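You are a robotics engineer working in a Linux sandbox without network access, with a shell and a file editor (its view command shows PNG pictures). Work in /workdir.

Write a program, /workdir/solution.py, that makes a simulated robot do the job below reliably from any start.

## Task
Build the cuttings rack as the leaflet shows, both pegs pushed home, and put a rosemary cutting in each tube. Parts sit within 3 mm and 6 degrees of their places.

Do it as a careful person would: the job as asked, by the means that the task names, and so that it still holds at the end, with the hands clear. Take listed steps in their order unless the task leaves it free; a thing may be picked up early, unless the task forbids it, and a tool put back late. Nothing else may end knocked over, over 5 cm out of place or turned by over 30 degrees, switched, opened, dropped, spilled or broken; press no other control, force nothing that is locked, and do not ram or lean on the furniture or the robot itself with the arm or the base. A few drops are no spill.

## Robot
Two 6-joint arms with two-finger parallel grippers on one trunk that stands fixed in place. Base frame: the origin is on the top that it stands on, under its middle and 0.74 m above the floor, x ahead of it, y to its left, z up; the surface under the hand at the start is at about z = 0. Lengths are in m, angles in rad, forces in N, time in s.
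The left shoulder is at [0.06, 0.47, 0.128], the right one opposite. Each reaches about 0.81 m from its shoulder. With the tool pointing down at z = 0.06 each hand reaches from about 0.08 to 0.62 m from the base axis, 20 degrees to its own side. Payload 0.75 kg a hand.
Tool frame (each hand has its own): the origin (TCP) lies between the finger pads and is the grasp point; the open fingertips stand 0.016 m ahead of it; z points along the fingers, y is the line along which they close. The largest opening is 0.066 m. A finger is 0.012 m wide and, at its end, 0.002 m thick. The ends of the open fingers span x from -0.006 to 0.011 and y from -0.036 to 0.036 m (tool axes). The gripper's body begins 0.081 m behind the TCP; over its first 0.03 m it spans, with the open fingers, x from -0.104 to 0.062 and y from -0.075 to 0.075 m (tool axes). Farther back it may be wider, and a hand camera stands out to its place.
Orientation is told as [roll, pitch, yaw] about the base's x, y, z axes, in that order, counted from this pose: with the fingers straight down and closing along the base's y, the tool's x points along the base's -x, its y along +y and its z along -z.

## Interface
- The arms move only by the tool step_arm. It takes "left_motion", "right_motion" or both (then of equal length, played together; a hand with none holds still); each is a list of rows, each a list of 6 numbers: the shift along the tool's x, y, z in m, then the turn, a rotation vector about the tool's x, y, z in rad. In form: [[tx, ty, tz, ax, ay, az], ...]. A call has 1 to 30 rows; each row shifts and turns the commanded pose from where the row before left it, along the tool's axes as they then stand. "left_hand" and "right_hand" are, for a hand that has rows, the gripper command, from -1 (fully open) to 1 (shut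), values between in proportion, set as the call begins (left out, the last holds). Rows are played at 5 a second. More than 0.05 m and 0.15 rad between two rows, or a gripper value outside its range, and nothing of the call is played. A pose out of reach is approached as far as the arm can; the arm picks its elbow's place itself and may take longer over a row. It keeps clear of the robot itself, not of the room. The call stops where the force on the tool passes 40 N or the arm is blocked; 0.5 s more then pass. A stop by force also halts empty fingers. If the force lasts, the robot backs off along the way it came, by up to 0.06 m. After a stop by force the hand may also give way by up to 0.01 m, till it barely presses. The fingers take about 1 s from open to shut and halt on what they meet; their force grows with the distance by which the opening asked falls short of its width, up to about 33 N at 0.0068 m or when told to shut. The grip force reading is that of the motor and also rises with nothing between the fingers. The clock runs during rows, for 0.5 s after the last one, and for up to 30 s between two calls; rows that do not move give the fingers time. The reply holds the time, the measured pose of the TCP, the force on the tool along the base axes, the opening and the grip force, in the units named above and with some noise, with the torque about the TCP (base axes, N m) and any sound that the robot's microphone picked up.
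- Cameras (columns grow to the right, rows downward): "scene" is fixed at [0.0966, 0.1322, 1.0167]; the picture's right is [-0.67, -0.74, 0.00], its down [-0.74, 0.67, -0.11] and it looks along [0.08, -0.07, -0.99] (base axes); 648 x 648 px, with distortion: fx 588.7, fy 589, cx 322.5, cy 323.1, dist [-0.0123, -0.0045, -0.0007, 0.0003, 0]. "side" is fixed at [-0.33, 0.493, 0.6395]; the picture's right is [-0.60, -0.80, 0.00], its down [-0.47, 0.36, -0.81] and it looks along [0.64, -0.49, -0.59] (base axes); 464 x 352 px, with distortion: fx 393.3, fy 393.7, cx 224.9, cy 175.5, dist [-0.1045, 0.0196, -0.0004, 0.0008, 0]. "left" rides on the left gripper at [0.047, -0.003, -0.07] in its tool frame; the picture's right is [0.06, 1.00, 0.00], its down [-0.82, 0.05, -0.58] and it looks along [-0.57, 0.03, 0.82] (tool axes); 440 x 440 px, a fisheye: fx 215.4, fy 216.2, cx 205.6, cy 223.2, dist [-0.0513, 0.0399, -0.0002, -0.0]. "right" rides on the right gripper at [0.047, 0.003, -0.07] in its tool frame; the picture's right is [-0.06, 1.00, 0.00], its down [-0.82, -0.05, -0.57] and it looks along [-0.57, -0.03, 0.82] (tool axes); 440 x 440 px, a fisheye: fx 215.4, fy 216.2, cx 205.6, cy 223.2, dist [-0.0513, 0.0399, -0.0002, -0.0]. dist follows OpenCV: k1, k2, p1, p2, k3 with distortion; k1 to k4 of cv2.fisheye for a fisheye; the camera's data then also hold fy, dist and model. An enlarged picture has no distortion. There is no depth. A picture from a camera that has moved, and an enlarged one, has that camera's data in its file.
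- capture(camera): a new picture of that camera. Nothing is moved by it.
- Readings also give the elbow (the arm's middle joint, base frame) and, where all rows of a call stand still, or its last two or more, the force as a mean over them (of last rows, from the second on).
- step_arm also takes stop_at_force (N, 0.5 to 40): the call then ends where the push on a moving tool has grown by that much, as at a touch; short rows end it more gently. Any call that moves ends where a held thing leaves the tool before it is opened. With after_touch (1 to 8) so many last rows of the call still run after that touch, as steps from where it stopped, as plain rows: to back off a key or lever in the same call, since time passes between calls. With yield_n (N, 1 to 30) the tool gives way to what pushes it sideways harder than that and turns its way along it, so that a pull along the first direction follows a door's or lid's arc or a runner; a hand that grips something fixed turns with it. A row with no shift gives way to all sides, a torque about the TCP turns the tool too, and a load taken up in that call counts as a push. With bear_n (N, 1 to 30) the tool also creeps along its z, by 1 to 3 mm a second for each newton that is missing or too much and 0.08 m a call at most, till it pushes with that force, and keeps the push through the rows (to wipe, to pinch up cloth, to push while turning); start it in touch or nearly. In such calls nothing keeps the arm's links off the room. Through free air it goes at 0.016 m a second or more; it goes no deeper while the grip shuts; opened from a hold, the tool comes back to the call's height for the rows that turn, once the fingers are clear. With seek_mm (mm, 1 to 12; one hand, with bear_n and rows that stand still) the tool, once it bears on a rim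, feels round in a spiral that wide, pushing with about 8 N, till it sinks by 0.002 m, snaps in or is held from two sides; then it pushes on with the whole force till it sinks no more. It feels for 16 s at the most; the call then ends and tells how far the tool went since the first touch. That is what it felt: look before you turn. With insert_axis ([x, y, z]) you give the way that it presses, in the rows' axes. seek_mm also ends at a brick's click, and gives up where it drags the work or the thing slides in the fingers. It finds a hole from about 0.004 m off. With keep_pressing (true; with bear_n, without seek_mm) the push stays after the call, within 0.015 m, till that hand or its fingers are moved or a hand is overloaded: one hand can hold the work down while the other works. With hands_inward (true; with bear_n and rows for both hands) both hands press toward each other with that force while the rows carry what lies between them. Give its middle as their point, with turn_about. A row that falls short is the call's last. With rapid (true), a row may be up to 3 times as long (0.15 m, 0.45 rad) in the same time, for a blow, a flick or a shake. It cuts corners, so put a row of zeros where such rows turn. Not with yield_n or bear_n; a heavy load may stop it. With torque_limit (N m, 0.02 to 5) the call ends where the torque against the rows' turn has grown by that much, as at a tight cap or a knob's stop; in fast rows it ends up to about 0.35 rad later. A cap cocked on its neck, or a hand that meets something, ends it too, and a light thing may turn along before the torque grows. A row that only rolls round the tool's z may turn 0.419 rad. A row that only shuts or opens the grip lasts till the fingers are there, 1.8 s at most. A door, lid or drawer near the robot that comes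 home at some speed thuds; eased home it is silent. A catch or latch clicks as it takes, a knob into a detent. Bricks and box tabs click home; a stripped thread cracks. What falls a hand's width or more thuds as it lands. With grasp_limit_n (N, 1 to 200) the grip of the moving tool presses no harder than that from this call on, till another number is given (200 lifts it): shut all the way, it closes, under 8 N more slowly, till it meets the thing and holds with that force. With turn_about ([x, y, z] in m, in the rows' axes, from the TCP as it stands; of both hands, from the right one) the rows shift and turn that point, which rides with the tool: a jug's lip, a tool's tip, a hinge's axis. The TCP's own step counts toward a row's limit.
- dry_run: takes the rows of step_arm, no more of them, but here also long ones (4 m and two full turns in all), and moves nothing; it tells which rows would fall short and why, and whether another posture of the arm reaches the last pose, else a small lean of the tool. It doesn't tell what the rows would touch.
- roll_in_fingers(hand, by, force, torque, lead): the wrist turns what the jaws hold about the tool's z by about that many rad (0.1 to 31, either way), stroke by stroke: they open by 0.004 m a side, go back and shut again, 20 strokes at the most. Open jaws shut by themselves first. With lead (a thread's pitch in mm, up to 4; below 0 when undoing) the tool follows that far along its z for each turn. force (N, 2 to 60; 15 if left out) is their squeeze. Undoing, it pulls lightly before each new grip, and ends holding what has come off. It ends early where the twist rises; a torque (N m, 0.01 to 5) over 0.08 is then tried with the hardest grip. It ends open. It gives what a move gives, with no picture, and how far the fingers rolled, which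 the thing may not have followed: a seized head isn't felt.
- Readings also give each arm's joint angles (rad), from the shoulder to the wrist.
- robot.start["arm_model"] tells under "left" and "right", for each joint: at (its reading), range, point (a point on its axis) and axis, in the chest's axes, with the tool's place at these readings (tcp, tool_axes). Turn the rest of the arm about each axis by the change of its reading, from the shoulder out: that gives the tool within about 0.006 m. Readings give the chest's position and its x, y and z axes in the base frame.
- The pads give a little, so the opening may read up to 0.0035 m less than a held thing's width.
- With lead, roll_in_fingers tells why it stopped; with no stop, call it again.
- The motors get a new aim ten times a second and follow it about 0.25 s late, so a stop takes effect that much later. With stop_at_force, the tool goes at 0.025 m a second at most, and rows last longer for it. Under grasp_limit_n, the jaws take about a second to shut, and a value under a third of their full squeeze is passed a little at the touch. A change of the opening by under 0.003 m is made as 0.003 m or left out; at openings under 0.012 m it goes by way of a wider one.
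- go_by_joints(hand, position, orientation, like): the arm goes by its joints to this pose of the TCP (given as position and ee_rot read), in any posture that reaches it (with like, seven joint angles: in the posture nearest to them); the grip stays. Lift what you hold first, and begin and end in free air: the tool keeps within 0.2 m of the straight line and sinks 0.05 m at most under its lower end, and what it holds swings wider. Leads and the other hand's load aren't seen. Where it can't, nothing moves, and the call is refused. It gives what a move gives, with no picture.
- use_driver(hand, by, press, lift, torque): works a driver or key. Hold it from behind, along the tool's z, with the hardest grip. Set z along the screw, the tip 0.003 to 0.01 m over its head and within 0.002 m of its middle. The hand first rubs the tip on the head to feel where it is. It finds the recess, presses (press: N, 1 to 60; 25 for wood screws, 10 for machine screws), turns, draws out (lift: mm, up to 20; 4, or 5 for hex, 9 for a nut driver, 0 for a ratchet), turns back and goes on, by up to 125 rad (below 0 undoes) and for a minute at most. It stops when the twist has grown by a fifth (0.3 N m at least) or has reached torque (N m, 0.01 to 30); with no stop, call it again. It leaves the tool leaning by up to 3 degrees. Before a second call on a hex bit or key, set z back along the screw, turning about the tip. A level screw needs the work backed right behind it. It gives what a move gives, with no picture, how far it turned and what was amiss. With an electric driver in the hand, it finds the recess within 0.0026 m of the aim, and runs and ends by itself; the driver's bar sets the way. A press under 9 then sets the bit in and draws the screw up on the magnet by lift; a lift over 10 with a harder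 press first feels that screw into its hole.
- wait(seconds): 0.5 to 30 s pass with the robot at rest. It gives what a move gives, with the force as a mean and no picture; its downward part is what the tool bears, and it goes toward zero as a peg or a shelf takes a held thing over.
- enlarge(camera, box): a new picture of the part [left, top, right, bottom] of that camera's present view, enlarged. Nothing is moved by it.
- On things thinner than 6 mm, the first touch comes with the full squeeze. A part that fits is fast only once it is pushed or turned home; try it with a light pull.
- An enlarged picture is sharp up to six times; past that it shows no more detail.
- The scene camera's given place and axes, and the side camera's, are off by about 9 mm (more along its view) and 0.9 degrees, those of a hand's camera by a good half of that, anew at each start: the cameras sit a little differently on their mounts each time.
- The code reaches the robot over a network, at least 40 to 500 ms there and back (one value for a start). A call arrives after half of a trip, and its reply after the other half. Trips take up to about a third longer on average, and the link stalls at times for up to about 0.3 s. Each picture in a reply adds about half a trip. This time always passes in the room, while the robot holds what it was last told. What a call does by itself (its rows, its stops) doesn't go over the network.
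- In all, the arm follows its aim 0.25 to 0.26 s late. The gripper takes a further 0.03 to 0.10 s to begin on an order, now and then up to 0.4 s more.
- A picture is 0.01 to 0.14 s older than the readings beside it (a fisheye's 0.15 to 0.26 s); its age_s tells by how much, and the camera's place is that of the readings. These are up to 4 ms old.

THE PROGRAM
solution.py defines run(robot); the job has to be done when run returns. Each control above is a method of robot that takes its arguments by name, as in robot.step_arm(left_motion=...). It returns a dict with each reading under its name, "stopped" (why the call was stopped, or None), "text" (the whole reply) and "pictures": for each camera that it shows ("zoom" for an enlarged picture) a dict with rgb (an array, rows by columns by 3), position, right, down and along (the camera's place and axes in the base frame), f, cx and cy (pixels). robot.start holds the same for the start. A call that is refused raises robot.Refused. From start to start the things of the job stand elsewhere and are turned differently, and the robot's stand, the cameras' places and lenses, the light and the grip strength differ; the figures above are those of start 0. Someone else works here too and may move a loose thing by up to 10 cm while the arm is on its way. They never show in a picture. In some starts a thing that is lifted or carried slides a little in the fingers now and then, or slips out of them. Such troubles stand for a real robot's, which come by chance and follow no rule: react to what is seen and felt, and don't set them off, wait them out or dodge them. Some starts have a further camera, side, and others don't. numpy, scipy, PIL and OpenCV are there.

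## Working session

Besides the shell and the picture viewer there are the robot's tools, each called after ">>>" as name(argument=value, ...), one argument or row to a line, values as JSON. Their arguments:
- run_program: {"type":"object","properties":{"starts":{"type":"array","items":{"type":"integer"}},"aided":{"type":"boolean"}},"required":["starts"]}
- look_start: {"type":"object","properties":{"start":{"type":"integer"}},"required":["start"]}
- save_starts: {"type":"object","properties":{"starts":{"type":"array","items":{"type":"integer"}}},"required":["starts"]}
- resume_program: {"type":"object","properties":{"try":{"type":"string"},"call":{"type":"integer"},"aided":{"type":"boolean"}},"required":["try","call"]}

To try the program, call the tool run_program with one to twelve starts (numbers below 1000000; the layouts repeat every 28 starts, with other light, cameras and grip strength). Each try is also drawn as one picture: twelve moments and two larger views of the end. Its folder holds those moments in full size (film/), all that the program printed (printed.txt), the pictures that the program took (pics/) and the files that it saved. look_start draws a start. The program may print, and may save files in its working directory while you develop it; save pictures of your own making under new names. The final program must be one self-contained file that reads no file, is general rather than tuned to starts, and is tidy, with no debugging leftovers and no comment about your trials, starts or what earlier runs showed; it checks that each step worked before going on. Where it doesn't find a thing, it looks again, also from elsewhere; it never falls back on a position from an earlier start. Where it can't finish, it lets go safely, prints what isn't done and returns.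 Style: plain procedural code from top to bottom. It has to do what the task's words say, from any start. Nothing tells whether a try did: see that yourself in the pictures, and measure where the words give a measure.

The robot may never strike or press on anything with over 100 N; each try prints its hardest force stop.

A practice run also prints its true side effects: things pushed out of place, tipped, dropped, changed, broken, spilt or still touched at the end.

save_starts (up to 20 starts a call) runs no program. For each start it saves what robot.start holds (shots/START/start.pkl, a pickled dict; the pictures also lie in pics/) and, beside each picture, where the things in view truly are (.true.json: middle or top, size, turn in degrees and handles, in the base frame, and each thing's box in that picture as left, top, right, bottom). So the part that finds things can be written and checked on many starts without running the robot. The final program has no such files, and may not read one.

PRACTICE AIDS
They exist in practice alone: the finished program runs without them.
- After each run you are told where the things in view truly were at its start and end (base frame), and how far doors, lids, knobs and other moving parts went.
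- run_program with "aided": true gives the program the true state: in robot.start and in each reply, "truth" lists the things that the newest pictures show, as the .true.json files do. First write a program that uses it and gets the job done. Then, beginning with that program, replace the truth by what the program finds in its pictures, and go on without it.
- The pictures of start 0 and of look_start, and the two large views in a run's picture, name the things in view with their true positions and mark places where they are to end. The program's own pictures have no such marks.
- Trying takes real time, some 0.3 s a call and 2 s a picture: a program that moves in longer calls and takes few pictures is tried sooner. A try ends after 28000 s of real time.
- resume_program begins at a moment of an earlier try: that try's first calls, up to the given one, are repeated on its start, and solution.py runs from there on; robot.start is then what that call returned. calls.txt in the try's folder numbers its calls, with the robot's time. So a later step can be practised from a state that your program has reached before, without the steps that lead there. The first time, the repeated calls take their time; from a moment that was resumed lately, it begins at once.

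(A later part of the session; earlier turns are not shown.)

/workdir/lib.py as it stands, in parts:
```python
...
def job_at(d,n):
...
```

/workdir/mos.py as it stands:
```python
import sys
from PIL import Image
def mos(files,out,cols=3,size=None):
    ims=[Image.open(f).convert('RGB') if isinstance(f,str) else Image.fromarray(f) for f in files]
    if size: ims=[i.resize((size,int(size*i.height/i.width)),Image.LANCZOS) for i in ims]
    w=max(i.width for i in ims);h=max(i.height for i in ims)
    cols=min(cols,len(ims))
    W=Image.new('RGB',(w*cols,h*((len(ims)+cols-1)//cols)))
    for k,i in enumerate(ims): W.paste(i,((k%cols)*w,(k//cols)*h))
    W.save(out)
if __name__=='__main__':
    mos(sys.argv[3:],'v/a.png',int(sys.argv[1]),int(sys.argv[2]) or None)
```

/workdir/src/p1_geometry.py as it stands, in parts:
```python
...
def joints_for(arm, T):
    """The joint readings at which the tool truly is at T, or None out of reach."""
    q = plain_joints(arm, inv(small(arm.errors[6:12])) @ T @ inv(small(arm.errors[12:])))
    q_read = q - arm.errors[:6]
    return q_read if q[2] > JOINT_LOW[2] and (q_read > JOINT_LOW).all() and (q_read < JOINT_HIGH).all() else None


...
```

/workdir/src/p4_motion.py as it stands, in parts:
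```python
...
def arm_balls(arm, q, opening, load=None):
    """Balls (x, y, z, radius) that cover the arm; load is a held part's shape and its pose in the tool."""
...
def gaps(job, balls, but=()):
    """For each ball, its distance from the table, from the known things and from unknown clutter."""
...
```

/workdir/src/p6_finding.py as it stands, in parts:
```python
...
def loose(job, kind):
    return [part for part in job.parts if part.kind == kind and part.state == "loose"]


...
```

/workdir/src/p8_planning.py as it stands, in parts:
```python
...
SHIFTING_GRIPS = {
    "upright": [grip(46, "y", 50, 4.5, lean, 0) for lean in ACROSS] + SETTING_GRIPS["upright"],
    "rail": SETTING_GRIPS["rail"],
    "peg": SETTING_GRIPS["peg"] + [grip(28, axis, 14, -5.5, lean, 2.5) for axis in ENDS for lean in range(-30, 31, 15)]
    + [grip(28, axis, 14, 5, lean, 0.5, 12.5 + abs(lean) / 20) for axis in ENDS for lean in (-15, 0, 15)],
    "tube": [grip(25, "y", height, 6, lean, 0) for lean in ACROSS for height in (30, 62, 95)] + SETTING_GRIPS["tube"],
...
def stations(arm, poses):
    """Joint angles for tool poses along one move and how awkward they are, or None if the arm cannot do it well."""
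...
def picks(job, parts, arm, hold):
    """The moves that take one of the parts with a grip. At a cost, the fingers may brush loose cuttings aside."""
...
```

>>> run_program(
  starts=[51,52,54,55,66,73,75,78],
  aided=true,
)

```text
start 51: the program ran to its end; ended at 1118 s after 632 calls; force stops 0; side effects: none; picture: runs/025_start51/film.png
truly, at the start (base frame, m): slate base middle [0.152, 0.198, 0.012], turned -121.0 degrees; oak rail middle [0.362, 0.208, 0.008], turned -83.0 degrees; oak upright middle [0.376, 0.415, 0.081], turned -90.0 degrees; walnut peg middle [0.256, 0.417, 0.05], turned -91.0 degrees; clear tube middle [0.226, 0.475, 0.067], turned -90.0 degrees; clear tube middle [0.286, 0.475, 0.067], turned -90.0 degrees; clear tube middle [0.346, 0.475, 0.067], turned -90.0 degrees; clear tube middle [0.406, 0.475, 0.067], turned -90.0 degrees; oak upright middle [0.376, -0.015, 0.091], turned -90.0 degrees; walnut peg middle [0.236, -0.035, 0.06], turned -91.0 degrees; corked cutting middle [0.266, -0.221, 0.014], turned 82.0 degrees; corked cutting middle [0.54, -0.06, 0.015], turned 76.0 degrees; corked cutting middle [0.17, -0.025, 0.015], turned -22.0 degrees; corked cutting middle [0.153, -0.152, 0.015], turned -138.0 degrees; waterer leaflet middle [0.593, -0.55, 0.133], turned -90.0 degrees; tank lid middle [0.439, -0.385, 0.015], turned -90.0 degrees
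truly, at the end (base frame, m): slate base middle [0.152, 0.198, 0.012], turned -121.0 degrees; oak rail middle [0.153, 0.197, 0.092], turned -121.0 degrees; oak upright middle [0.088, 0.091, 0.065], turned -121.0 degrees; walnut peg middle [0.206, 0.31, 0.104], turned -121.0 degrees; clear tube middle [0.194, 0.264, 0.071], turned 178.0 degrees; clear tube middle [0.166, 0.221, 0.071], turned -167.0 degrees; clear tube middle [0.112, 0.131, 0.071], turned 178.0 degrees; clear tube middle [0.139, 0.175, 0.071], turned -167.0 degrees; oak upright middle [0.218, 0.304, 0.065], turned 59.0 degrees; walnut peg middle [0.076, 0.097, 0.104], turned -121.0 degrees; corked cutting middle [0.139, 0.174, 0.138], turned -178.0 degrees; corked cutting middle [0.112, 0.131, 0.138], turned 86.0 degrees; corked cutting middle [0.166, 0.221, 0.138], turned 50.0 degrees; corked cutting middle [0.193, 0.264, 0.138], turned 115.0 degrees; potted herb middle [0.224, -0.725, 0.042], turned -90.0 degrees; waterer base middle [0.309, -0.55, 0.022], turned -90.0 degrees
Setback: the fingers did not close on the cutting
The rack is built and planted.
t 1117.3 1479

start 52: the program ran to its end; ended at 1221 s after 676 calls; force stops 0; side effects: none; picture: runs/025_start52/film.png
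truly, at the start (base frame, m): slate base middle [0.186, 0.069, 0.012], turned 120.0 degrees; oak rail middle [0.365, 0.069, 0.008], turned -93.0 degrees; oak upright middle [0.376, 0.265, 0.081], turned -90.0 degrees; walnut peg middle [0.254, 0.28, 0.05], turned -88.0 degrees; clear tube middle [0.226, 0.325, 0.067], turned -90.0 degrees; clear tube middle [0.286, 0.325, 0.067], turned -90.0 degrees; clear tube middle [0.346, 0.325, 0.067], turned -90.0 degrees; clear tube middle [0.406, 0.325, 0.067], turned -90.0 degrees; oak upright middle [0.376, -0.165, 0.091], turned -90.0 degrees; walnut peg middle [0.278, -0.189, 0.06], turned -85.0 degrees; corked cutting middle [0.013, -0.142, 0.015], turned 72.0 degrees; corked cutting middle [0.209, -0.296, 0.015], turned 123.0 degrees; corked cutting middle [0.532, -0.283, 0.014], turned -6.0 degrees; corked cutting middle [0.462, -0.282, 0.014], turned 115.0 degrees; rack leaflet middle [0.588, 0.013, 0.133], turned -96.0 degrees; water tank middle [0.399, -0.355, 0.05], turned -90.0 degrees
truly, at the end (base frame, m): slate base middle [0.186, 0.069, 0.012], turned 120.0 degrees; oak rail middle [0.185, 0.068, 0.092], turned -60.0 degrees; oak upright middle [0.123, 0.176, 0.065], turned 120.0 degrees; walnut peg middle [0.134, 0.183, 0.104], turned 120.0 degrees; clear tube middle [0.147, 0.136, 0.071], turned -119.0 degrees; clear tube middle [0.199, 0.047, 0.071], turned -134.0 degrees; clear tube middle [0.226, 0.002, 0.071], turned -134.0 degrees; clear tube middle [0.172, 0.091, 0.071], turned -150.0 degrees; oak upright middle [0.249, -0.04, 0.065], turned -60.0 degrees; walnut peg middle [0.26, -0.033, 0.104], turned 120.0 degrees; corked cutting middle [0.147, 0.135, 0.138], turned -26.0 degrees; corked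 cutting middle [0.226, 0.001, 0.138], turned -94.0 degrees; corked cutting middle [0.173, 0.091, 0.138], turned 117.0 degrees; corked cutting middle [0.199, 0.047, 0.138], turned 54.0 degrees; pipe cross middle [0.284, -0.465, 0.021], turned -90.0 degrees; waterer base middle [0.309, -0.7, 0.022], turned -90.0 degrees
Setback: the cutting is not where it was
The rack is built and planted.
t 1220.4 1639

start 54: the program ran to its end; ended at 1270 s after 729 calls; force stops 0; side effects: none; picture: runs/025_start54/film.png
truly, at the start (base frame, m): slate base middle [0.256, 0.0, 0.012], turned -90.0 degrees; oak rail middle [0.441, 0.011, 0.008], turned 90.0 degrees; oak upright middle [0.376, 0.215, 0.081], turned -90.0 degrees; walnut peg middle [0.276, 0.222, 0.05], turned -94.0 degrees; clear tube middle [0.226, 0.275, 0.067], turned -90.0 degrees; clear tube middle [0.286, 0.275, 0.067], turned -90.0 degrees; clear tube middle [0.346, 0.275, 0.067], turned -90.0 degrees; clear tube middle [0.406, 0.275, 0.067], turned -90.0 degrees; oak upright middle [0.376, -0.215, 0.091], turned -90.0 degrees; walnut peg middle [0.256, -0.23, 0.06], turned -79.0 degrees; corked cutting middle [0.354, -0.111, 0.015], turned 29.0 degrees; corked cutting middle [0.121, -0.023, 0.015], turned 54.0 degrees; corked cutting middle [0.122, -0.104, 0.015], turned -131.0 degrees; corked cutting middle [0.467, -0.291, 0.014], turned 166.0 degrees; rack leaflet middle [0.602, 0.037, 0.133], turned -89.0 degrees; water tank middle [0.399, -0.405, 0.05], turned -90.0 degrees
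truly, at the end (base frame, m): slate base middle [0.256, 0.0, 0.012], turned -90.0 degrees; oak rail middle [0.256, 0.0, 0.092], turned 90.0 degrees; oak upright middle [0.256, 0.125, 0.065], turned -90.0 degrees; walnut peg middle [0.243, 0.125, 0.104], turned -90.0 degrees; clear tube middle [0.255, 0.078, 0.071], turned -105.0 degrees; clear tube middle [0.256, -0.025, 0.071], turned -120.0 degrees; clear tube middle [0.256, 0.027, 0.071], turned -120.0 degrees; clear tube middle [0.256, -0.077, 0.071], turned -167.0 degrees; oak upright middle [0.256, -0.125, 0.065], turned -90.0 degrees; walnut peg middle [0.243, -0.125, 0.104], turned -90.0 degrees; corked cutting middle [0.256, -0.026, 0.138], turned 129.0 degrees; corked cutting middle [0.255, 0.078, 0.138], turned -45.0 degrees; corked cutting middle [0.255, -0.077, 0.138], turned -105.0 degrees; corked cutting middle [0.255, 0.026, 0.138], turned -92.0 degrees; pipe cross middle [0.284, -0.515, 0.021], turned -90.0 degrees; waterer base middle [0.309, -0.75, 0.022], turned -90.0 degrees
The rack is built and planted.
t 1270.0 1737

start 55: the program ran to its end; ended at 1593 s after 777 calls; force stops 0; side effects: none; picture: runs/025_start55/film.png
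truly, at the start (base frame, m): slate base middle [0.256, 0.1, 0.012], turned -90.0 degrees; oak rail middle [0.394, 0.104, 0.008], turned -86.0 degrees; oak upright middle [0.376, 0.315, 0.081], turned -90.0 degrees; walnut peg middle [0.259, 0.328, 0.05], turned -79.0 degrees; clear tube middle [0.226, 0.375, 0.067], turned -90.0 degrees; clear tube middle [0.286, 0.375, 0.067], turned -90.0 degrees; clear tube middle [0.346, 0.375, 0.067], turned -90.0 degrees; clear tube middle [0.406, 0.375, 0.067], turned -90.0 degrees; oak upright middle [0.376, -0.115, 0.091], turned -90.0 degrees; walnut peg middle [0.28, -0.135, 0.06], turned -75.0 degrees; corked cutting middle [0.24, -0.277, 0.014], turned -139.0 degrees; corked cutting middle [0.148, 0.119, 0.015], turned -151.0 degrees; corked cutting middle [0.179, -0.281, 0.015], turned -101.0 degrees; corked cutting middle [0.113, -0.023, 0.015], turned 43.0 degrees; rack leaflet middle [0.576, 0.006, 0.133], turned -91.0 degrees; water tank middle [0.399, -0.305, 0.05], turned -90.0 degrees
truly, at the end (base frame, m): slate base middle [0.256, 0.1, 0.012], turned -90.0 degrees; oak rail middle [0.256, 0.099, 0.092], turned -90.0 degrees; oak upright middle [0.257, 0.225, 0.065], turned -90.0 degrees; walnut peg middle [0.243, 0.224, 0.104], turned -90.0 degrees; clear tube middle [0.257, 0.178, 0.071], turned -120.0 degrees; clear tube middle [0.256, 0.126, 0.071], turned -128.0 degrees; clear tube middle [0.255, 0.074, 0.071], turned -135.0 degrees; clear tube middle [0.256, 0.022, 0.071], turned -135.0 degrees; oak upright middle [0.256, -0.025, 0.065], turned -90.0 degrees; walnut peg middle [0.243, -0.025, 0.104], turned -90.0 degrees; corked cutting middle [0.256, 0.075, 0.138], turned -134.0 degrees; corked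 cutting middle [0.257, 0.177, 0.138], turned -51.0 degrees; corked cutting middle [0.256, 0.126, 0.138], turned -153.0 degrees; corked cutting middle [0.256, 0.022, 0.138], turned -138.0 degrees; waterer base middle [0.309, -0.65, 0.022], turned -90.0 degrees; pipe cross middle [0.284, -0.415, 0.021], turned -90.0 degrees
Setback: the tube does not go in
Setback: the tube cannot be set in from this grip
Setback: no cutting can be gripped where it is
The rack is built and planted.
t 1592.5 2277

start 66: the program ran to its end; ended at 1255 s after 691 calls; force stops 0; side effects: none; picture: runs/025_start66/film.png
truly, at the start (base frame, m): slate base middle [0.277, 0.004, 0.012], turned -97.0 degrees; oak rail middle [0.413, 0.011, 0.008], turned -81.0 degrees; oak upright middle [0.376, 0.215, 0.081], turned -90.0 degrees; walnut peg middle [0.27, 0.216, 0.05], turned -88.0 degrees; clear tube middle [0.226, 0.275, 0.067], turned -90.0 degrees; clear tube middle [0.286, 0.275, 0.067], turned -90.0 degrees; clear tube middle [0.346, 0.275, 0.067], turned -90.0 degrees; clear tube middle [0.406, 0.275, 0.067], turned -90.0 degrees; oak upright middle [0.376, -0.215, 0.091], turned -90.0 degrees; walnut peg middle [0.276, -0.24, 0.06], turned -76.0 degrees; corked cutting middle [0.075, -0.249, 0.015], turned -127.0 degrees; corked cutting middle [0.139, -0.176, 0.014], turned 177.0 degrees; corked cutting middle [0.318, -0.37, 0.014], turned 4.0 degrees; corked cutting middle [0.371, -0.331, 0.014], turned -77.0 degrees; rack leaflet middle [0.585, -0.095, 0.133], turned -89.0 degrees; water tank middle [0.399, -0.405, 0.05], turned -90.0 degrees
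truly, at the end (base frame, m): slate base middle [0.277, 0.004, 0.012], turned -97.0 degrees; oak rail middle [0.277, 0.004, 0.092], turned -97.0 degrees; oak upright middle [0.294, 0.128, 0.065], turned -97.0 degrees; walnut peg middle [0.28, 0.13, 0.104], turned -97.0 degrees; clear tube middle [0.287, 0.082, 0.071], turned -98.0 degrees; clear tube middle [0.28, 0.031, 0.071], turned -98.0 degrees; clear tube middle [0.274, -0.021, 0.071], turned -128.0 degrees; clear tube middle [0.267, -0.073, 0.071], turned -157.0 degrees; oak upright middle [0.261, -0.119, 0.065], turned -98.0 degrees; walnut peg middle [0.248, -0.118, 0.104], turned -98.0 degrees; corked cutting middle [0.287, 0.082, 0.138], turned -158.0 degrees; corked cutting middle [0.28, 0.031, 0.138], turned 102.0 degrees; corked cutting middle [0.274, -0.021, 0.138], turned 109.0 degrees; corked cutting middle [0.267, -0.073, 0.138], turned -153.0 degrees; pipe cross middle [0.284, -0.515, 0.021], turned -90.0 degrees; waterer base middle [0.309, -0.75, 0.022], turned -90.0 degrees
Setback: the rail is not where it was
The rack is built and planted.
t 1254.6 1676

start 73: the program ran to its end; ended at 1214 s after 676 calls; force stops 0; side effects: none; picture: runs/025_start73/film.png
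truly, at the start (base frame, m): slate base middle [0.296, 0.108, 0.012], turned -78.0 degrees; oak rail middle [0.418, 0.111, 0.008], turned -89.0 degrees; oak upright middle [0.376, 0.315, 0.081], turned -90.0 degrees; walnut peg middle [0.26, 0.313, 0.05], turned 83.0 degrees; clear tube middle [0.226, 0.375, 0.067], turned -90.0 degrees; clear tube middle [0.286, 0.375, 0.067], turned -90.0 degrees; clear tube middle [0.346, 0.375, 0.067], turned -90.0 degrees; clear tube middle [0.406, 0.375, 0.067], turned -90.0 degrees; oak upright middle [0.376, -0.115, 0.091], turned -90.0 degrees; walnut peg middle [0.238, -0.118, 0.06], turned -89.0 degrees; corked cutting middle [0.5, -0.187, 0.015], turned 140.0 degrees; corked cutting middle [0.158, -0.063, 0.015], turned -105.0 degrees; corked cutting middle [0.057, -0.19, 0.015], turned 68.0 degrees; corked cutting middle [0.289, -0.22, 0.015], turned -106.0 degrees; rack leaflet middle [0.58, 0.125, 0.133], turned -88.0 degrees; water tank middle [0.399, -0.305, 0.05], turned -90.0 degrees
truly, at the end (base frame, m): slate base middle [0.296, 0.108, 0.012], turned -78.0 degrees; oak rail middle [0.296, 0.108, 0.092], turned -78.0 degrees; oak upright middle [0.269, 0.23, 0.065], turned -78.0 degrees; walnut peg middle [0.256, 0.227, 0.104], turned -78.0 degrees; clear tube middle [0.279, 0.185, 0.071], turned -108.0 degrees; clear tube middle [0.29, 0.134, 0.071], turned -123.0 degrees; clear tube middle [0.301, 0.083, 0.071], turned -138.0 degrees; clear tube middle [0.312, 0.031, 0.071], turned -138.0 degrees; oak upright middle [0.322, -0.014, 0.065], turned -78.0 degrees; walnut peg middle [0.309, -0.017, 0.104], turned -78.0 degrees; corked cutting middle [0.3, 0.083, 0.138], turned 92.0 degrees; corked cutting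 middle [0.279, 0.184, 0.138], turned -40.0 degrees; corked cutting middle [0.29, 0.133, 0.138], turned 119.0 degrees; corked cutting middle [0.312, 0.032, 0.138], turned 171.0 degrees; waterer base middle [0.309, -0.65, 0.022], turned -90.0 degrees; pipe cross middle [0.284, -0.415, 0.021], turned -90.0 degrees
The rack is built and planted.
t 1214.2 1685

start 75: the program ran to its end; ended at 1285 s after 796 calls; force stops 0; side effects: none; picture: runs/025_start75/film.png
truly, at the start (base frame, m): slate base middle [0.26, 0.069, 0.012], turned 95.0 degrees; oak rail middle [0.396, 0.099, 0.008], turned 77.0 degrees; oak upright middle [0.376, 0.315, 0.081], turned -90.0 degrees; walnut peg middle [0.295, 0.322, 0.05], turned -81.0 degrees; clear tube middle [0.226, 0.375, 0.067], turned -90.0 degrees; clear tube middle [0.286, 0.375, 0.067], turned -90.0 degrees; clear tube middle [0.346, 0.375, 0.067], turned -90.0 degrees; clear tube middle [0.406, 0.375, 0.067], turned -90.0 degrees; oak upright middle [0.376, -0.115, 0.091], turned -90.0 degrees; walnut peg middle [0.257, -0.112, 0.06], turned 9.0 degrees; corked cutting middle [0.147, 0.169, 0.015], turned 0.0 degrees; corked cutting middle [0.118, -0.002, 0.015], turned -24.0 degrees; corked cutting middle [0.11, -0.259, 0.015], turned -64.0 degrees; corked cutting middle [0.346, -0.24, 0.015], turned -52.0 degrees; rack leaflet middle [0.568, 0.056, 0.133], turned -89.0 degrees; water tank middle [0.399, -0.305, 0.05], turned -90.0 degrees
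truly, at the end (base frame, m): slate base middle [0.26, 0.069, 0.012], turned 94.0 degrees; oak rail middle [0.259, 0.069, 0.092], turned 94.0 degrees; oak upright middle [0.25, 0.194, 0.065], turned -86.0 degrees; walnut peg middle [0.263, 0.195, 0.104], turned 94.0 degrees; clear tube middle [0.254, 0.147, 0.071], turned -115.0 degrees; clear tube middle [0.258, 0.095, 0.071], turned -130.0 degrees; clear tube middle [0.261, 0.043, 0.071], turned -116.0 degrees; clear tube middle [0.265, -0.008, 0.071], turned -146.0 degrees; oak upright middle [0.269, -0.056, 0.065], turned -86.0 degrees; walnut peg middle [0.282, -0.054, 0.104], turned 94.0 degrees; corked cutting middle [0.254, 0.147, 0.138], turned 108.0 degrees; corked cutting middle [0.262, 0.043, 0.138], turned -99.0 degrees; corked cutting middle [0.258, 0.095, 0.138], turned 95.0 degrees; corked cutting middle [0.265, -0.008, 0.138], turned -147.0 degrees; waterer base middle [0.309, -0.65, 0.022], turned -90.0 degrees; pipe cross middle [0.284, -0.415, 0.021], turned -90.0 degrees
The rack is built and planted.
t 1284.5 1878

start 78: the program ran to its end; ended at 1686 s after 821 calls; force stops 0; side effects: none; picture: runs/025_start78/film.png
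truly, at the start (base frame, m): slate base middle [0.139, 0.192, 0.012], turned 75.0 degrees; oak rail middle [0.395, 0.182, 0.008], turned -105.0 degrees; oak upright middle [0.376, 0.415, 0.081], turned -90.0 degrees; walnut peg middle [0.254, 0.424, 0.05], turned -84.0 degrees; clear tube middle [0.226, 0.475, 0.067], turned -90.0 degrees; clear tube middle [0.286, 0.475, 0.067], turned -90.0 degrees; clear tube middle [0.346, 0.475, 0.067], turned -90.0 degrees; clear tube middle [0.406, 0.475, 0.067], turned -90.0 degrees; oak upright middle [0.376, -0.015, 0.091], turned -90.0 degrees; walnut peg middle [0.254, -0.017, 0.06], turned -82.0 degrees; corked cutting middle [0.301, 0.079, 0.015], turned 82.0 degrees; corked cutting middle [0.165, -0.073, 0.015], turned 38.0 degrees; corked cutting middle [0.571, -0.093, 0.015], turned -33.0 degrees; corked cutting middle [0.256, -0.167, 0.015], turned -175.0 degrees; waterer leaflet middle [0.593, -0.55, 0.133], turned -90.0 degrees; tank lid middle [0.439, -0.385, 0.015], turned -90.0 degrees
truly, at the end (base frame, m): slate base middle [0.139, 0.192, 0.012], turned 75.0 degrees; oak rail middle [0.139, 0.192, 0.092], turned -105.0 degrees; oak upright middle [0.106, 0.071, 0.065], turned -105.0 degrees; walnut peg middle [0.185, 0.309, 0.104], turned 75.0 degrees; clear tube middle [0.158, 0.268, 0.071], turned -179.0 degrees; clear tube middle [0.146, 0.218, 0.071], turned -164.0 degrees; clear tube middle [0.132, 0.167, 0.071], turned -166.0 degrees; clear tube middle [0.118, 0.117, 0.071], turned -166.0 degrees; oak upright middle [0.172, 0.313, 0.065], turned 75.0 degrees; walnut peg middle [0.119, 0.068, 0.104], turned 76.0 degrees; corked cutting middle [0.158, 0.267, 0.138], turned 108.0 degrees; corked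 cutting middle [0.146, 0.217, 0.138], turned 101.0 degrees; corked cutting middle [0.571, -0.093, 0.015], turned -33.0 degrees; corked cutting middle [0.132, 0.167, 0.138], turned 43.0 degrees; potted herb middle [0.224, -0.725, 0.042], turned -90.0 degrees; waterer base middle [0.309, -0.55, 0.022], turned -90.0 degrees
Setback: the cutting is not where it was
Setback: no cutting can be gripped where it is
Setback: no cutting can be gripped where it is
Setback: no cutting can be gripped where it is
Setback: no cutting can be gripped where it is
Setback: no cutting can be gripped where it is
Setback: no cutting can be gripped where it is
Setback: no cutting can be gripped where it is
Setback: no cutting can be gripped where it is
Setback: no cutting can be gripped where it is
Setback: no cutting can be gripped where it is
Setback: no cutting can be gripped where it is
Setback: no cutting can be gripped where it is
Setback: no cutting can be gripped where it is
Setback: no cutting can be gripped where it is
Setback: no cutting can be gripped where it is
Setback: no cutting can be gripped where it is
Setback: no cutting can be gripped where it is
Setback: no cutting can be gripped where it is
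Setback: no cutting can be gripped where it is
Not done: cutting.
t 1685.3 2221
```

```bash
cd /workdir; awk '/setback/{f=1} f' runs/025_start78/debug.txt | grep -v "survey\|bring\|grip cut\|rack 0" | cut -c1-170 | head -70; grep -n "cutting 0\." runs/025_start78/debug.txt | head -20
```

```text
459 t765 setback the cutting is not where it was
466 t776 findrack [0.86, 0.25, 0.26, 0.27, 0.4, 0.26, 0.4] [-0.05  0.06  0.07]
466 t776 cutting 0.00 [302.92  81.76  14.52]
466 t776 cutting 0.00 [229.45 -76.25  50.02]
466 t776 cutting 0.00 [289.95 -72.19  50.03]
466 t776 cutting 0.00 [350.38 -71.41  50.02]
466 t776 cutting 0.00 [410.45 -71.24  50.01]
466 t776 cutting 0.82 [300.69 127.66  14.43]
469 t789 seat peg [0.65, 0.59, 0.38] [ 0.8  -0.56  0.77] [0.34 0.45 0.05]
469 t789 seat peg [0.0, -0.04, -0.04] [0. 0. 0.] [0. 0. 0.]
469 t789 seat tube [0.53, 0.46, 0.46, 0.26] [-0.87 -0.27  0.11] [-0.27  0.32 -0.  ]
469 t789 seat tube [0.64, 0.49, 0.43, 0.22] [-1.05  0.28 -0.03] [-0.11  0.3   0.  ]
469 t789 seat tube [0.66, 0.5, 0.46, 0.4] [ 0.85 -0.48 -0.11] [-0.   -0.02 -0.  ]
469 t789 seat tube [0.0, -0.04, -0.04, -0.04] [0. 0. 0.] [0. 0. 0.]
472 t796 seat peg [0.59, 0.54, 0.45] [-0.1  -0.3   0.66] [ 0.12 -0.29  0.01]
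472 t796 seat tube [0.58, 0.51, 0.41, 0.21] [-0.09  0.17  0.14] [ 0.33 -0.27 -0.  ]
472 t796 plan cutting 0.00 left 0.63 60.00 None
476 t806 look cutting 0.68 [-0.62  0.34  0.1 ] [-0.01 -0.32  0.97]
479 t810 look cutting 0.78 [0.   0.21 0.27] [-0.01 -0.16  0.12]
482 t815 arrive [ 0.18  0.03 -0.47]
483 t818 closed 27.90
488 t828 taker 0.59 114 [-0.79  0.03  0.05 -0.   -0.   -0.  ]
490 t831 taker 0.71 82 [-0.77  0.06  0.04  0.01  0.01  0.  ]
502 t847 seat cutting [0.64, 0.5, 0.34] [-0.24  0.57  0.34] [-0.05  0.03  0.  ]
502 t847 plan cutting 0.00 None 30.00 None ('left', np.float64(1.3052193048601342), 29.0, array([ 3.5,  0. , 11.5]))
505 t858 look cutting 0.75 [-0.26  0.25 -0.34] [ 0.29  0.23 -0.98]
508 t862 look cutting 0.73 [-0.11 -0.08  0.25] [0.06 0.05 0.23]
511 t868 arrive [1.83 1.08 0.95]
512 t869 closed 27.90
524 t891 look cutting 0.75 [ 0.79 -1.42 -0.5 ] [-0.36  0.35  0.1 ]
524 t891 plan cutting 0.00 left 0.31 60.00 None
528 t901 look cutting 0.72 [ 0.67  0.01 -0.3 ] [ 0.66 -0.66 -0.23]
531 t905 look cutting 0.80 [-0.09 -0.19  0.02] [-0.03  0.03 -0.12]
534 t910 arrive [ 0.02  0.12 -0.27]
535 t912 closed 27.90
539 t922 taker 0.64 111 [ 0.62  0.71  0.02  0.   -0.   -0.  ]
541 t924 taker 0.73 80 [ 0.52  0.84  0.01  0.01 -0.01 -0.  ]
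553 t940 seat cutting [0.67, 0.6, 0.29] [-0.04  0.21  0.65] [ 0.02 -0.02 -0.  ]
553 t940 plan cutting 0.00 None 30.00 None ('right', np.float64(1.892940076970876), 24.0, array([13.7,  0. ,  9.5]))
559 t962 look cutting 0.79 [ 0.47  0.1  -0.03] [ 0.16  0.02 -0.37]
562 t966 look cutting 0.76 [-0.04 -0.32 -0.08] [-0.11 -0.01  0.06]
565 t971 arrive [-0.5  -0.7  -0.12]
566 t972 closed 23.50
578 t993 look cutting 0.71 [-1.39 -2.42 -0.68] [-0.    0.24  0.63]
578 t993 plan cutting 0.00 left 0.83 75.00 None
583 t1008 look cutting 0.72 [ 0.09  1.45 -0.12] [-0.    0.26 -0.76]
586 t1012 look cutting 0.72 [-0.11  0.42 -0.01] [ 0.   -0.03  0.18]
589 t1017 arrive [-0.04  0.03 -0.37]
590 t1019 closed 27.90
595 t1030 taker 0.67 105 [-0.62 -0.2  -0.08 -0.01 -0.    0.  ]
597 t1033 taker 0.80 94 [-0.62 -0.   -0.07 -0.   -0.01 -0.  ]
609 t1049 seat cutting [0.72, 0.67, 0.36] [ 0.09  0.55 -0.13] [ 0.03  0.17 -0.  ]
609 t1049 plan cutting 0.00 None 30.00 None None
609 t1049 plan cutting 2.00 None 30.00 None None
609 t1049 plan cutting 4.00 None 30.00 None None
609 t1049 setback no cutting can be gripped where it is
616 t1069 findrack [0.85, 0.79, 0.26, 0.78, 0.26, 0.3, 0.41] [0.01 0.2  0.11]
619 t1081 seat peg [0.54, 0.51, 0.33] [ 0.44 -0.44  1.13] [ 0.2   0.35 -0.09]
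619 t1081 seat peg [0.63, 0.52, 0.46] [-0.35 -1.24  0.52] [ 0.29 -0.09 -0.03]
619 t1081 seat tube [0.58, 0.48, 0.33, 0.31] [-0.47  0.27 -0.18] [ 0.18  0.05 -0.  ]
619 t1081 seat cutting [0.67, 0.52, 0.35] [-0.1   0.36 -0.12] [-0.04 -0.02 -0.  ]
619 t1081 seat cutting [0.74, 0.62, 0.34] [ 0.24 -0.58 -0.45] [0.04 0.03 0.  ]
619 t1081 seat cutting [0.56, 0.48, 0.24] [-0.34  0.8  -0.2 ] [-0.1  -0.08 -0.  ]
619 t1081 plan cutting 0.00 None 30.00 None None
619 t1081 plan cutting 2.00 None 30.00 None None
619 t1081 plan cutting 4.00 None 30.00 None None
619 t1081 setback no cutting can be gripped where it is
625 t1097 findrack [0.86, 0.26, 0.79, 0.77, 0.29, 0.27, 0.26] [-0.08  0.44 -0.17]
628 t1108 seat peg [0.68, 0.61, 0.43] [ 0.84  0.36 -0.23] [ 0.1   0.53 -0.05]
628 t1108 seat peg [0.4, 0.38, 0.31] [ 0.59 -1.46 -3.43] [0.08 0.06 0.  ]
17:8 t7 cutting 0.00 [229.43 -76.23  50.02]
18:8 t7 cutting 0.00 [290.05 -72.47  50.02]
19:8 t7 cutting 0.00 [350.58 -71.38  50.02]
20:8 t7 cutting 0.00 [414.55 -73.53  50.  ]
21:8 t7 cutting 0.79 [168.15 -69.08  14.5 ]
22:8 t7 cutting 0.74 [167.45 -69.48  14.34]
23:8 t7 cutting 0.73 [580.23 -87.96  14.51]
24:8 t7 cutting 0.71 [ 262.09 -171.45   14.49]
25:8 t7 cutting 0.67 [300.76  80.19  14.51]
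402:456 t758 plan cutting 0.00 left 0.54 60.00 None
403:459 t765 look cutting 0.20 [-3.67 15.87  0.56] [-0.    0.    4.48]
410:466 t776 survey cutting 0.79 [-0.04 -0.03 -0.01]
411:466 t776 survey cutting 0.74 [-0.01 -0.02 -0.02]
412:466 t776 survey cutting 0.71 [ 0.17  0.02 -0.  ]
413:466 t776 cutting 0.00 [302.92  81.76  14.52]
414:466 t776 cutting 0.00 [229.45 -76.25  50.02]
415:466 t776 cutting 0.00 [289.95 -72.19  50.03]
416:466 t776 cutting 0.00 [350.38 -71.41  50.02]
417:466 t776 cutting 0.00 [410.45 -71.24  50.01]
418:466 t776 cutting 0.82 [300.69 127.66  14.43]
```

View /workdir/runs/025_start78/film.png

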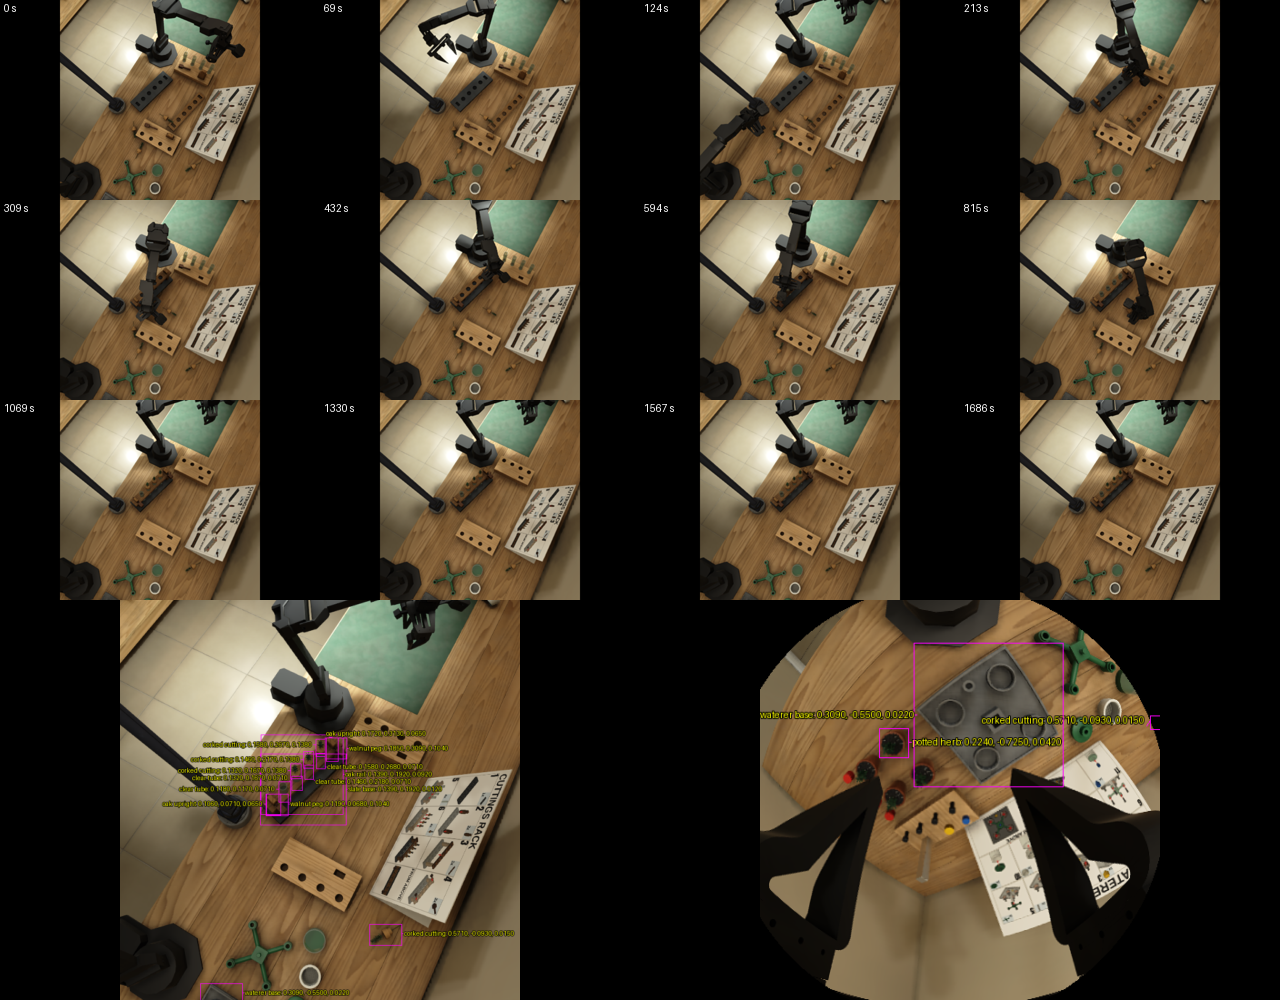

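```bash
cd /workdir; cat d6.py f1.py; cat > g1.py <<'E'
from lib import *
job,m=job_at('025_start78',609)
part=loose(job,'cutting')[0]; print(part.pose)
for hold in SHIFTING_GRIPS['cutting']:
    for arm in job.arms:
        for poses,T,extra,but in picks(job,[part],arm,hold):
            if len(but)>1: continue
            qs=[joints_for(arm,P) for P in poses]
            if all(q is not None for q in qs):
                st=stations(arm,poses)
                balls=np.vstack([arm_balls(arm,q,min(hold.width+0.006,hold.widest)) for q in qs]); t,k,c=gaps(job,balls,but); body=balls[:,3]>0.01
                print(arm.name,round(hold.width*1000),hold.pad*1000,'tool z',poses[0][:3,2],'y',poses[0][2,1].round(2),qs[0],st is not None and round(st[0],2),np.array([t[body].min(),k[body].min(),k[~body].min(),t.min(),c.min()])*1000)
E
python g1.py | head -50
```

```text
from c8 import *
def blockers(job,arm,postures,opening,but):
    balls = np.vstack([arm_balls(arm, q, WIDEST if q is postures[-1] else opening) for q in postures]); n=len(balls)//len(postures); body=balls[:,3]>0.01
    out=[]
    need=np.where(body,0.004,0.001)
    for nm,sh,T in [(p.kind,p.shape,p.pose) for p in standing(job,but)]+[('mast',SHAPES['mast'],np.eye(4))]+[('stand',ARM_STAND,pose(p=a.shoulder*[1,1,0])) for a in job.arms]+[('table',None,None)]:
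        g=(outside(sh.solids,apply(inv(T),balls[:,:3])) if sh else balls[:,2])-balls[:,3]-need; i=g.argmin()
        loc=apply(inv(tool_pose(arm,postures[i//n])),balls[i,:3])*1000
        out.append((round(g[i]*1000,1),nm,'p%d'%(i//n),loc.round().astype(int).tolist()))
    return sorted(out)[:2]
def why(job,part,grips,top=6):
    R=[]
    for k,h in enumerate(grips):
        for arm in job.arms:
            for poses,T,extra,but in picks(job,[part],arm,h):
                if len(but)==1 and (f:=stations(arm,poses)):
                    b=blockers(job,arm,f[1],h.width+0.006,but); R.append((b[0][0],k,'w%.0f'%(h.width*1000),arm.name,poses[0][:3,2].round(2).tolist(),round(f[0],1),b))
    for r in sorted(R,key=lambda r:-r[0])[:top]: print('  ',*r[1:])
def built(n,upto):
    job=true_job(n)
    for s in job.places[:upto]:
        p=loose(job,s.kind)[0]; p.pose=job.base.pose@s.pose; p.state='set'; s.part=p
    return job
if __name__=='__main__':
  for n,xy in ((1,(0.31,-0.27)),(5,(0.08,0)),(10,(0.37,-0.33)),(12,(0.29,-0.08))):
    job=built(n,9); p=min(loose(job,'cutting'),key=lambda p:norm(p.pose[:2,3]-xy)); job.parts=[q for q in job.parts if q.kind!='cutting' or q is p]
    print(n,p.pose[:3,3],p.pose[:3,2]); why(job,p,SHIFTING_GRIPS['cutting']+SETTING_GRIPS['cutting'],4)
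from d6 import *
rng=np.random.default_rng(int(sys.argv[1])); res=[]; t0=time.time()
while time.time()-t0<400:
    n=int(rng.integers(28))
    try: job=built(n,9)
    except IndexError: continue
    job.parts=[q for q in job.parts if q.kind!='cutting']
    for _ in range(8):
        while True:
            T=pose(rz(rng.uniform(-3.2,3.2)),[rng.uniform(0.02,0.46),rng.uniform(-0.38,0.1),0])@RESTS['cutting']
            pts=apply(T,np.vstack([SHAPES['cutting'].points,SHAPES['cutting'].corners])); _,k,c=gaps(job,np.insert(pts,3,0,1))
            if k.min()>0.002 and c.min()>0: break
        p=make_part('cutting',T); job.parts.append(p); out=[]
        for job.slack in (0,0.002,0.004):
            out.append(easiest_pick(job,p))
            if out[-1]<20: break
        job.parts.pop(); res.append((len(out)-1+(out[-1]>=20),k.min()))
        if len(out)>1:
            print(n,T[:2,3],T[:2,2],'clear %.0f'%(k.min()*1000),np.round(out,1),flush=True)
res=np.array(res); print(len(res),np.bincount(res[:,0].astype(int)),'clear>8mm',np.bincount(res[res[:,1]>0.008,0].astype(int)))
[[-0.     0.848 -0.531  0.58 ]
 [-0.    -0.531 -0.848 -0.088]
 [-1.     0.     0.     0.015]
 [ 0.     0.     0.     1.   ]]
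right 29 [ 3.5  0.  11.5] tool z [ 0.137  0.219 -0.966] y 0.0 [0.577 0.963 0.71  0.161 1.231 2.682] 1.6 [ 80.159  30.     30.      8.612 -30.535]
right 29 [ 3.5  0.  11.5] tool z [ 0.349  0.087 -0.933] y 0.26 [ 0.663  0.86   0.931 -0.128  1.021  2.824] 1.28 [ 75.1    21.369  30.      3.766 -35.755]
right 29 [ 3.5  0.  11.5] tool z [ 0.265  0.424 -0.866] y 0.0 [0.538 0.767 1.162 0.376 0.763 2.481] 0.61 [ 46.719  27.282  30.      7.615 -35.954]
right 29 [ 3.5  0.  11.5] tool z [ 0.455  0.305 -0.837] y 0.26 [0.62  0.708 1.295 0.007 0.56  2.705] 1.2 [ 44.565  -1.482  30.      2.803 -26.351]
right 29 [ 3.5  0.  11.5] tool z [ 0.784  0.099 -0.612] y 0.71 [ 0.775  0.715  1.46  -1.216  0.529 -2.601] 1.36 [ 13.443 -34.888   6.213  -4.154   2.652]
right 29 [ 3.5  0.  11.5] tool z [-0.102  0.654 -0.75 ] y -0.5 [0.398 1.008 0.78  0.791 1.238 2.463] 0.93 [ 38.251  30.     30.     -1.211 -40.498]
right 29 [ 3.5  0.  11.5] tool z [ 0.075  0.543 -0.837] y -0.26 [0.463 0.866 0.994 0.61  0.999 2.422] 0.56 [ 44.565  30.     30.      2.803 -39.76 ]
right 29 [ 3.5  0.  11.5] tool z [-0.102  0.654 -0.75 ] y 0.5 [ 0.403  1.043  0.699  0.772  1.272 -0.639] 0.57 [ 42.439  30.     30.     -1.211 -39.396]
right 29 [ 3.5  0.  11.5] tool z [ 0.075  0.543 -0.837] y 0.26 [ 0.468  0.888  0.939  0.587  1.026 -0.687] 0.08 [ 49.597  30.     30.      2.803 -35.882]
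right 29 [ 3.5  0.  11.5] tool z [ 0.265  0.424 -0.866] y -0.0 [ 0.545  0.783  1.118  0.351  0.79  -0.63 ] 0.02 [ 51.505  30.     30.      7.615 -30.733]
right 29 [ 3.5  0.  11.5] tool z [ 0.455  0.305 -0.837] y -0.26 [ 0.628  0.722  1.256 -0.013  0.589 -0.414] 0.18 [ 49.597  12.644  30.      2.803 -30.075]
right 29 [ 3.5  0.  11.5] tool z [ 0.632  0.194 -0.75 ] y -0.5 [ 0.711  0.704  1.359 -0.583  0.489  0.027] 0.4 [ 42.439   9.292  19.746  -1.211 -19.453]
right 29 [ 3.5  0.  11.5] tool z [ 0.784  0.099 -0.612] y -0.71 [ 0.785  0.728  1.426 -1.184  0.552  0.509] 0.31 [ 15.918 -16.709   7.315  -4.154   6.166]
right 29 [ 3.5  0.  11.5] tool z [ 0.137  0.219 -0.966] y -0.0 [ 0.583  1.01   0.612  0.149  1.285 -0.444] False [ 71.86    0.197  30.      8.612 -29.987]
right 29 [ 3.5  0.  11.5] tool z [ 0.349  0.087 -0.933] y -0.26 [ 0.669  0.891  0.865 -0.136  1.061 -0.313] 0.19 [ 69.259 -18.988  30.      3.766 -33.266]
right 29 [ 3.5  0.  11.5] tool z [ 0.547 -0.037 -0.837] y -0.5 [ 0.754  0.849  1.018 -0.487  0.938 -0.082] 0.01 [ 52.074 -14.472  22.931  -0.347  -4.337]
right 29 [ 3.5  0.  11.5] tool z [ 0.716 -0.143 -0.683] y -0.71 [ 0.83   0.861  1.109 -0.868  0.925  0.193] 0.02 [23.784 -8.938 11.523 -3.448 21.834]
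right 29 [ 3.5  0.  11.5] tool z [ 0.375  0.599 -0.707] y 0.0 [0.5   0.695 1.428 0.931 0.453 1.929] 0.62 [  8.971  17.378  30.      7.087 -52.   ]
right 29 [ 3.5  0.  11.5] tool z [ 0.53   0.502 -0.683] y 0.26 [0.57  0.655 1.524 0.752 0.199 1.949] False [  8.103   3.844  30.      2.293 -24.489]
right 29 [ 3.5  0.  11.5] tool z [ 0.799  0.334 -0.5  ] y 0.71 [ 0.703  0.673  1.65  -2.145  0.332 -1.729] 1.76 [  0.466 -31.282   8.197  -4.933 -22.499]
right 29 [ 3.5  0.  11.5] tool z [-0.048  0.865 -0.5  ] y -0.71 [0.334 0.965 1.055 1.227 1.112 2.238] 0.37 [  0.466  30.     30.     -4.933 -83.31 ]
right 29 [ 3.5  0.  11.5] tool z [ 0.076  0.787 -0.612] y -0.5 [0.379 0.855 1.19  1.124 0.915 2.112] 0.24 [  5.56   30.     30.     -1.668 -54.074]
right 29 [ 3.5  0.  11.5] tool z [ 0.22   0.696 -0.683] y -0.26 [0.435 0.763 1.316 1.03  0.694 2.006] 0.2 [  8.103  29.934  30.      2.293 -45.022]
right 29 [ 3.5  0.  11.5] tool z [-0.048  0.865 -0.5  ] y 0.71 [ 0.336  0.982  1.004  1.202  1.124 -0.864] 0.09 [  3.966  30.     30.     -4.527 -79.648]
right 29 [ 3.5  0.  11.5] tool z [ 0.076  0.787 -0.612] y 0.5 [ 0.382  0.866  1.149  1.093  0.926 -0.988] 0.07 [ 23.07   30.     30.     -1.668 -52.88 ]
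right 29 [ 3.5  0.  11.5] tool z [ 0.22   0.696 -0.683] y 0.26 [ 0.44   0.769  1.282  0.99   0.704 -1.087] 0.1 [ 26.249  30.     30.      2.293 -42.317]
right 29 [ 3.5  0.  11.5] tool z [ 0.375  0.599 -0.707] y -0.0 [ 0.507  0.698  1.401  0.87   0.462 -1.145] 0.52 [ 27.334  21.638  30.      7.087 -52.   ]
right 29 [ 3.5  0.  11.5] tool z [ 0.53   0.502 -0.683] y -0.26 [ 0.579  0.657  1.501  0.625  0.211 -1.06 ] False [ 26.249   6.737  30.      2.293 -24.708]
right 29 [ 3.5  0.  11.5] tool z [ 0.799  0.334 -0.5  ] y -0.71 [ 0.715  0.675  1.63  -2.064  0.338  1.337] 1.6 [  3.966 -27.773   6.397  -4.527 -17.825]
left 24 [ 3.5  0.  19.5] tool z [ 0.734 -0.46  -0.5  ] y 0.0 [ 0.908  1.078  0.826 -0.978  0.377 -1.984] 0.99 [-26.516 -37.662 -16.837 -26.516 157.593]
left 24 [ 3.5  0.  19.5] tool z [ 0.819 -0.513 -0.259] y 0.0 [ 0.921  1.1    0.977 -2.106  0.435 -0.865] False [-66.972 -38.705 -16.533 -66.972 163.173]
left 24 [ 3.5  0.  19.5] tool z [ 0.734 -0.46  -0.5  ] y -0.0 [ 0.904  1.088  0.773 -0.824  0.404  1.   ] False [  4.992 -22.371 -15.01    4.992 156.056]
left 24 [ 3.5  0.  19.5] tool z [ 0.819 -0.513 -0.259] y -0.0 [ 0.918  1.086  0.966 -2.026  0.4    2.194] False [-23.651 -31.944 -16.152 -23.651 162.255]
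left 14 [ 3.5  0.  26.4] tool z [ 0.734 -0.46  -0.5  ] y 0.0 [ 0.92   1.052  0.866 -1.02   0.379 -1.935] 0.96 [-23.065 -38.701  -7.285 -23.065 155.872]
left 14 [ 3.5  0.  26.4] tool z [ 0.819 -0.513 -0.259] y 0.0 [ 0.934  1.078  1.016 -2.117  0.453 -0.845] 1.26 [-65.186 -38.802 -15.917 -65.186 162.256]
right 14 [ 3.5  0.  26.4] tool z [ 0.599 -0.375 -0.707] y 0.0 [ 0.873  1.102  0.589 -0.75   1.397 -1.589] False [ 19.504 -30.496  -3.2    17.623  32.054]
left 14 [ 3.5  0.  26.4] tool z [ 0.734 -0.46  -0.5  ] y -0.0 [ 0.915  1.061  0.816 -0.866  0.403  1.049] 0.89 [  8.442 -13.968  -5.896   8.442 154.275]
left 14 [ 3.5  0.  26.4] tool z [ 0.819 -0.513 -0.259] y -0.0 [ 0.93   1.064  1.005 -2.043  0.418  2.219] 1.72 [-21.865 -36.628 -14.385 -21.865 161.326]
right 14 [ 3.5  0.  26.4] tool z [ 0.599 -0.375 -0.707] y -0.0 [ 0.864  1.111  0.553 -0.74   1.415  1.525] False [ 37.868 -17.329  -2.109  17.623  29.75 ]
```

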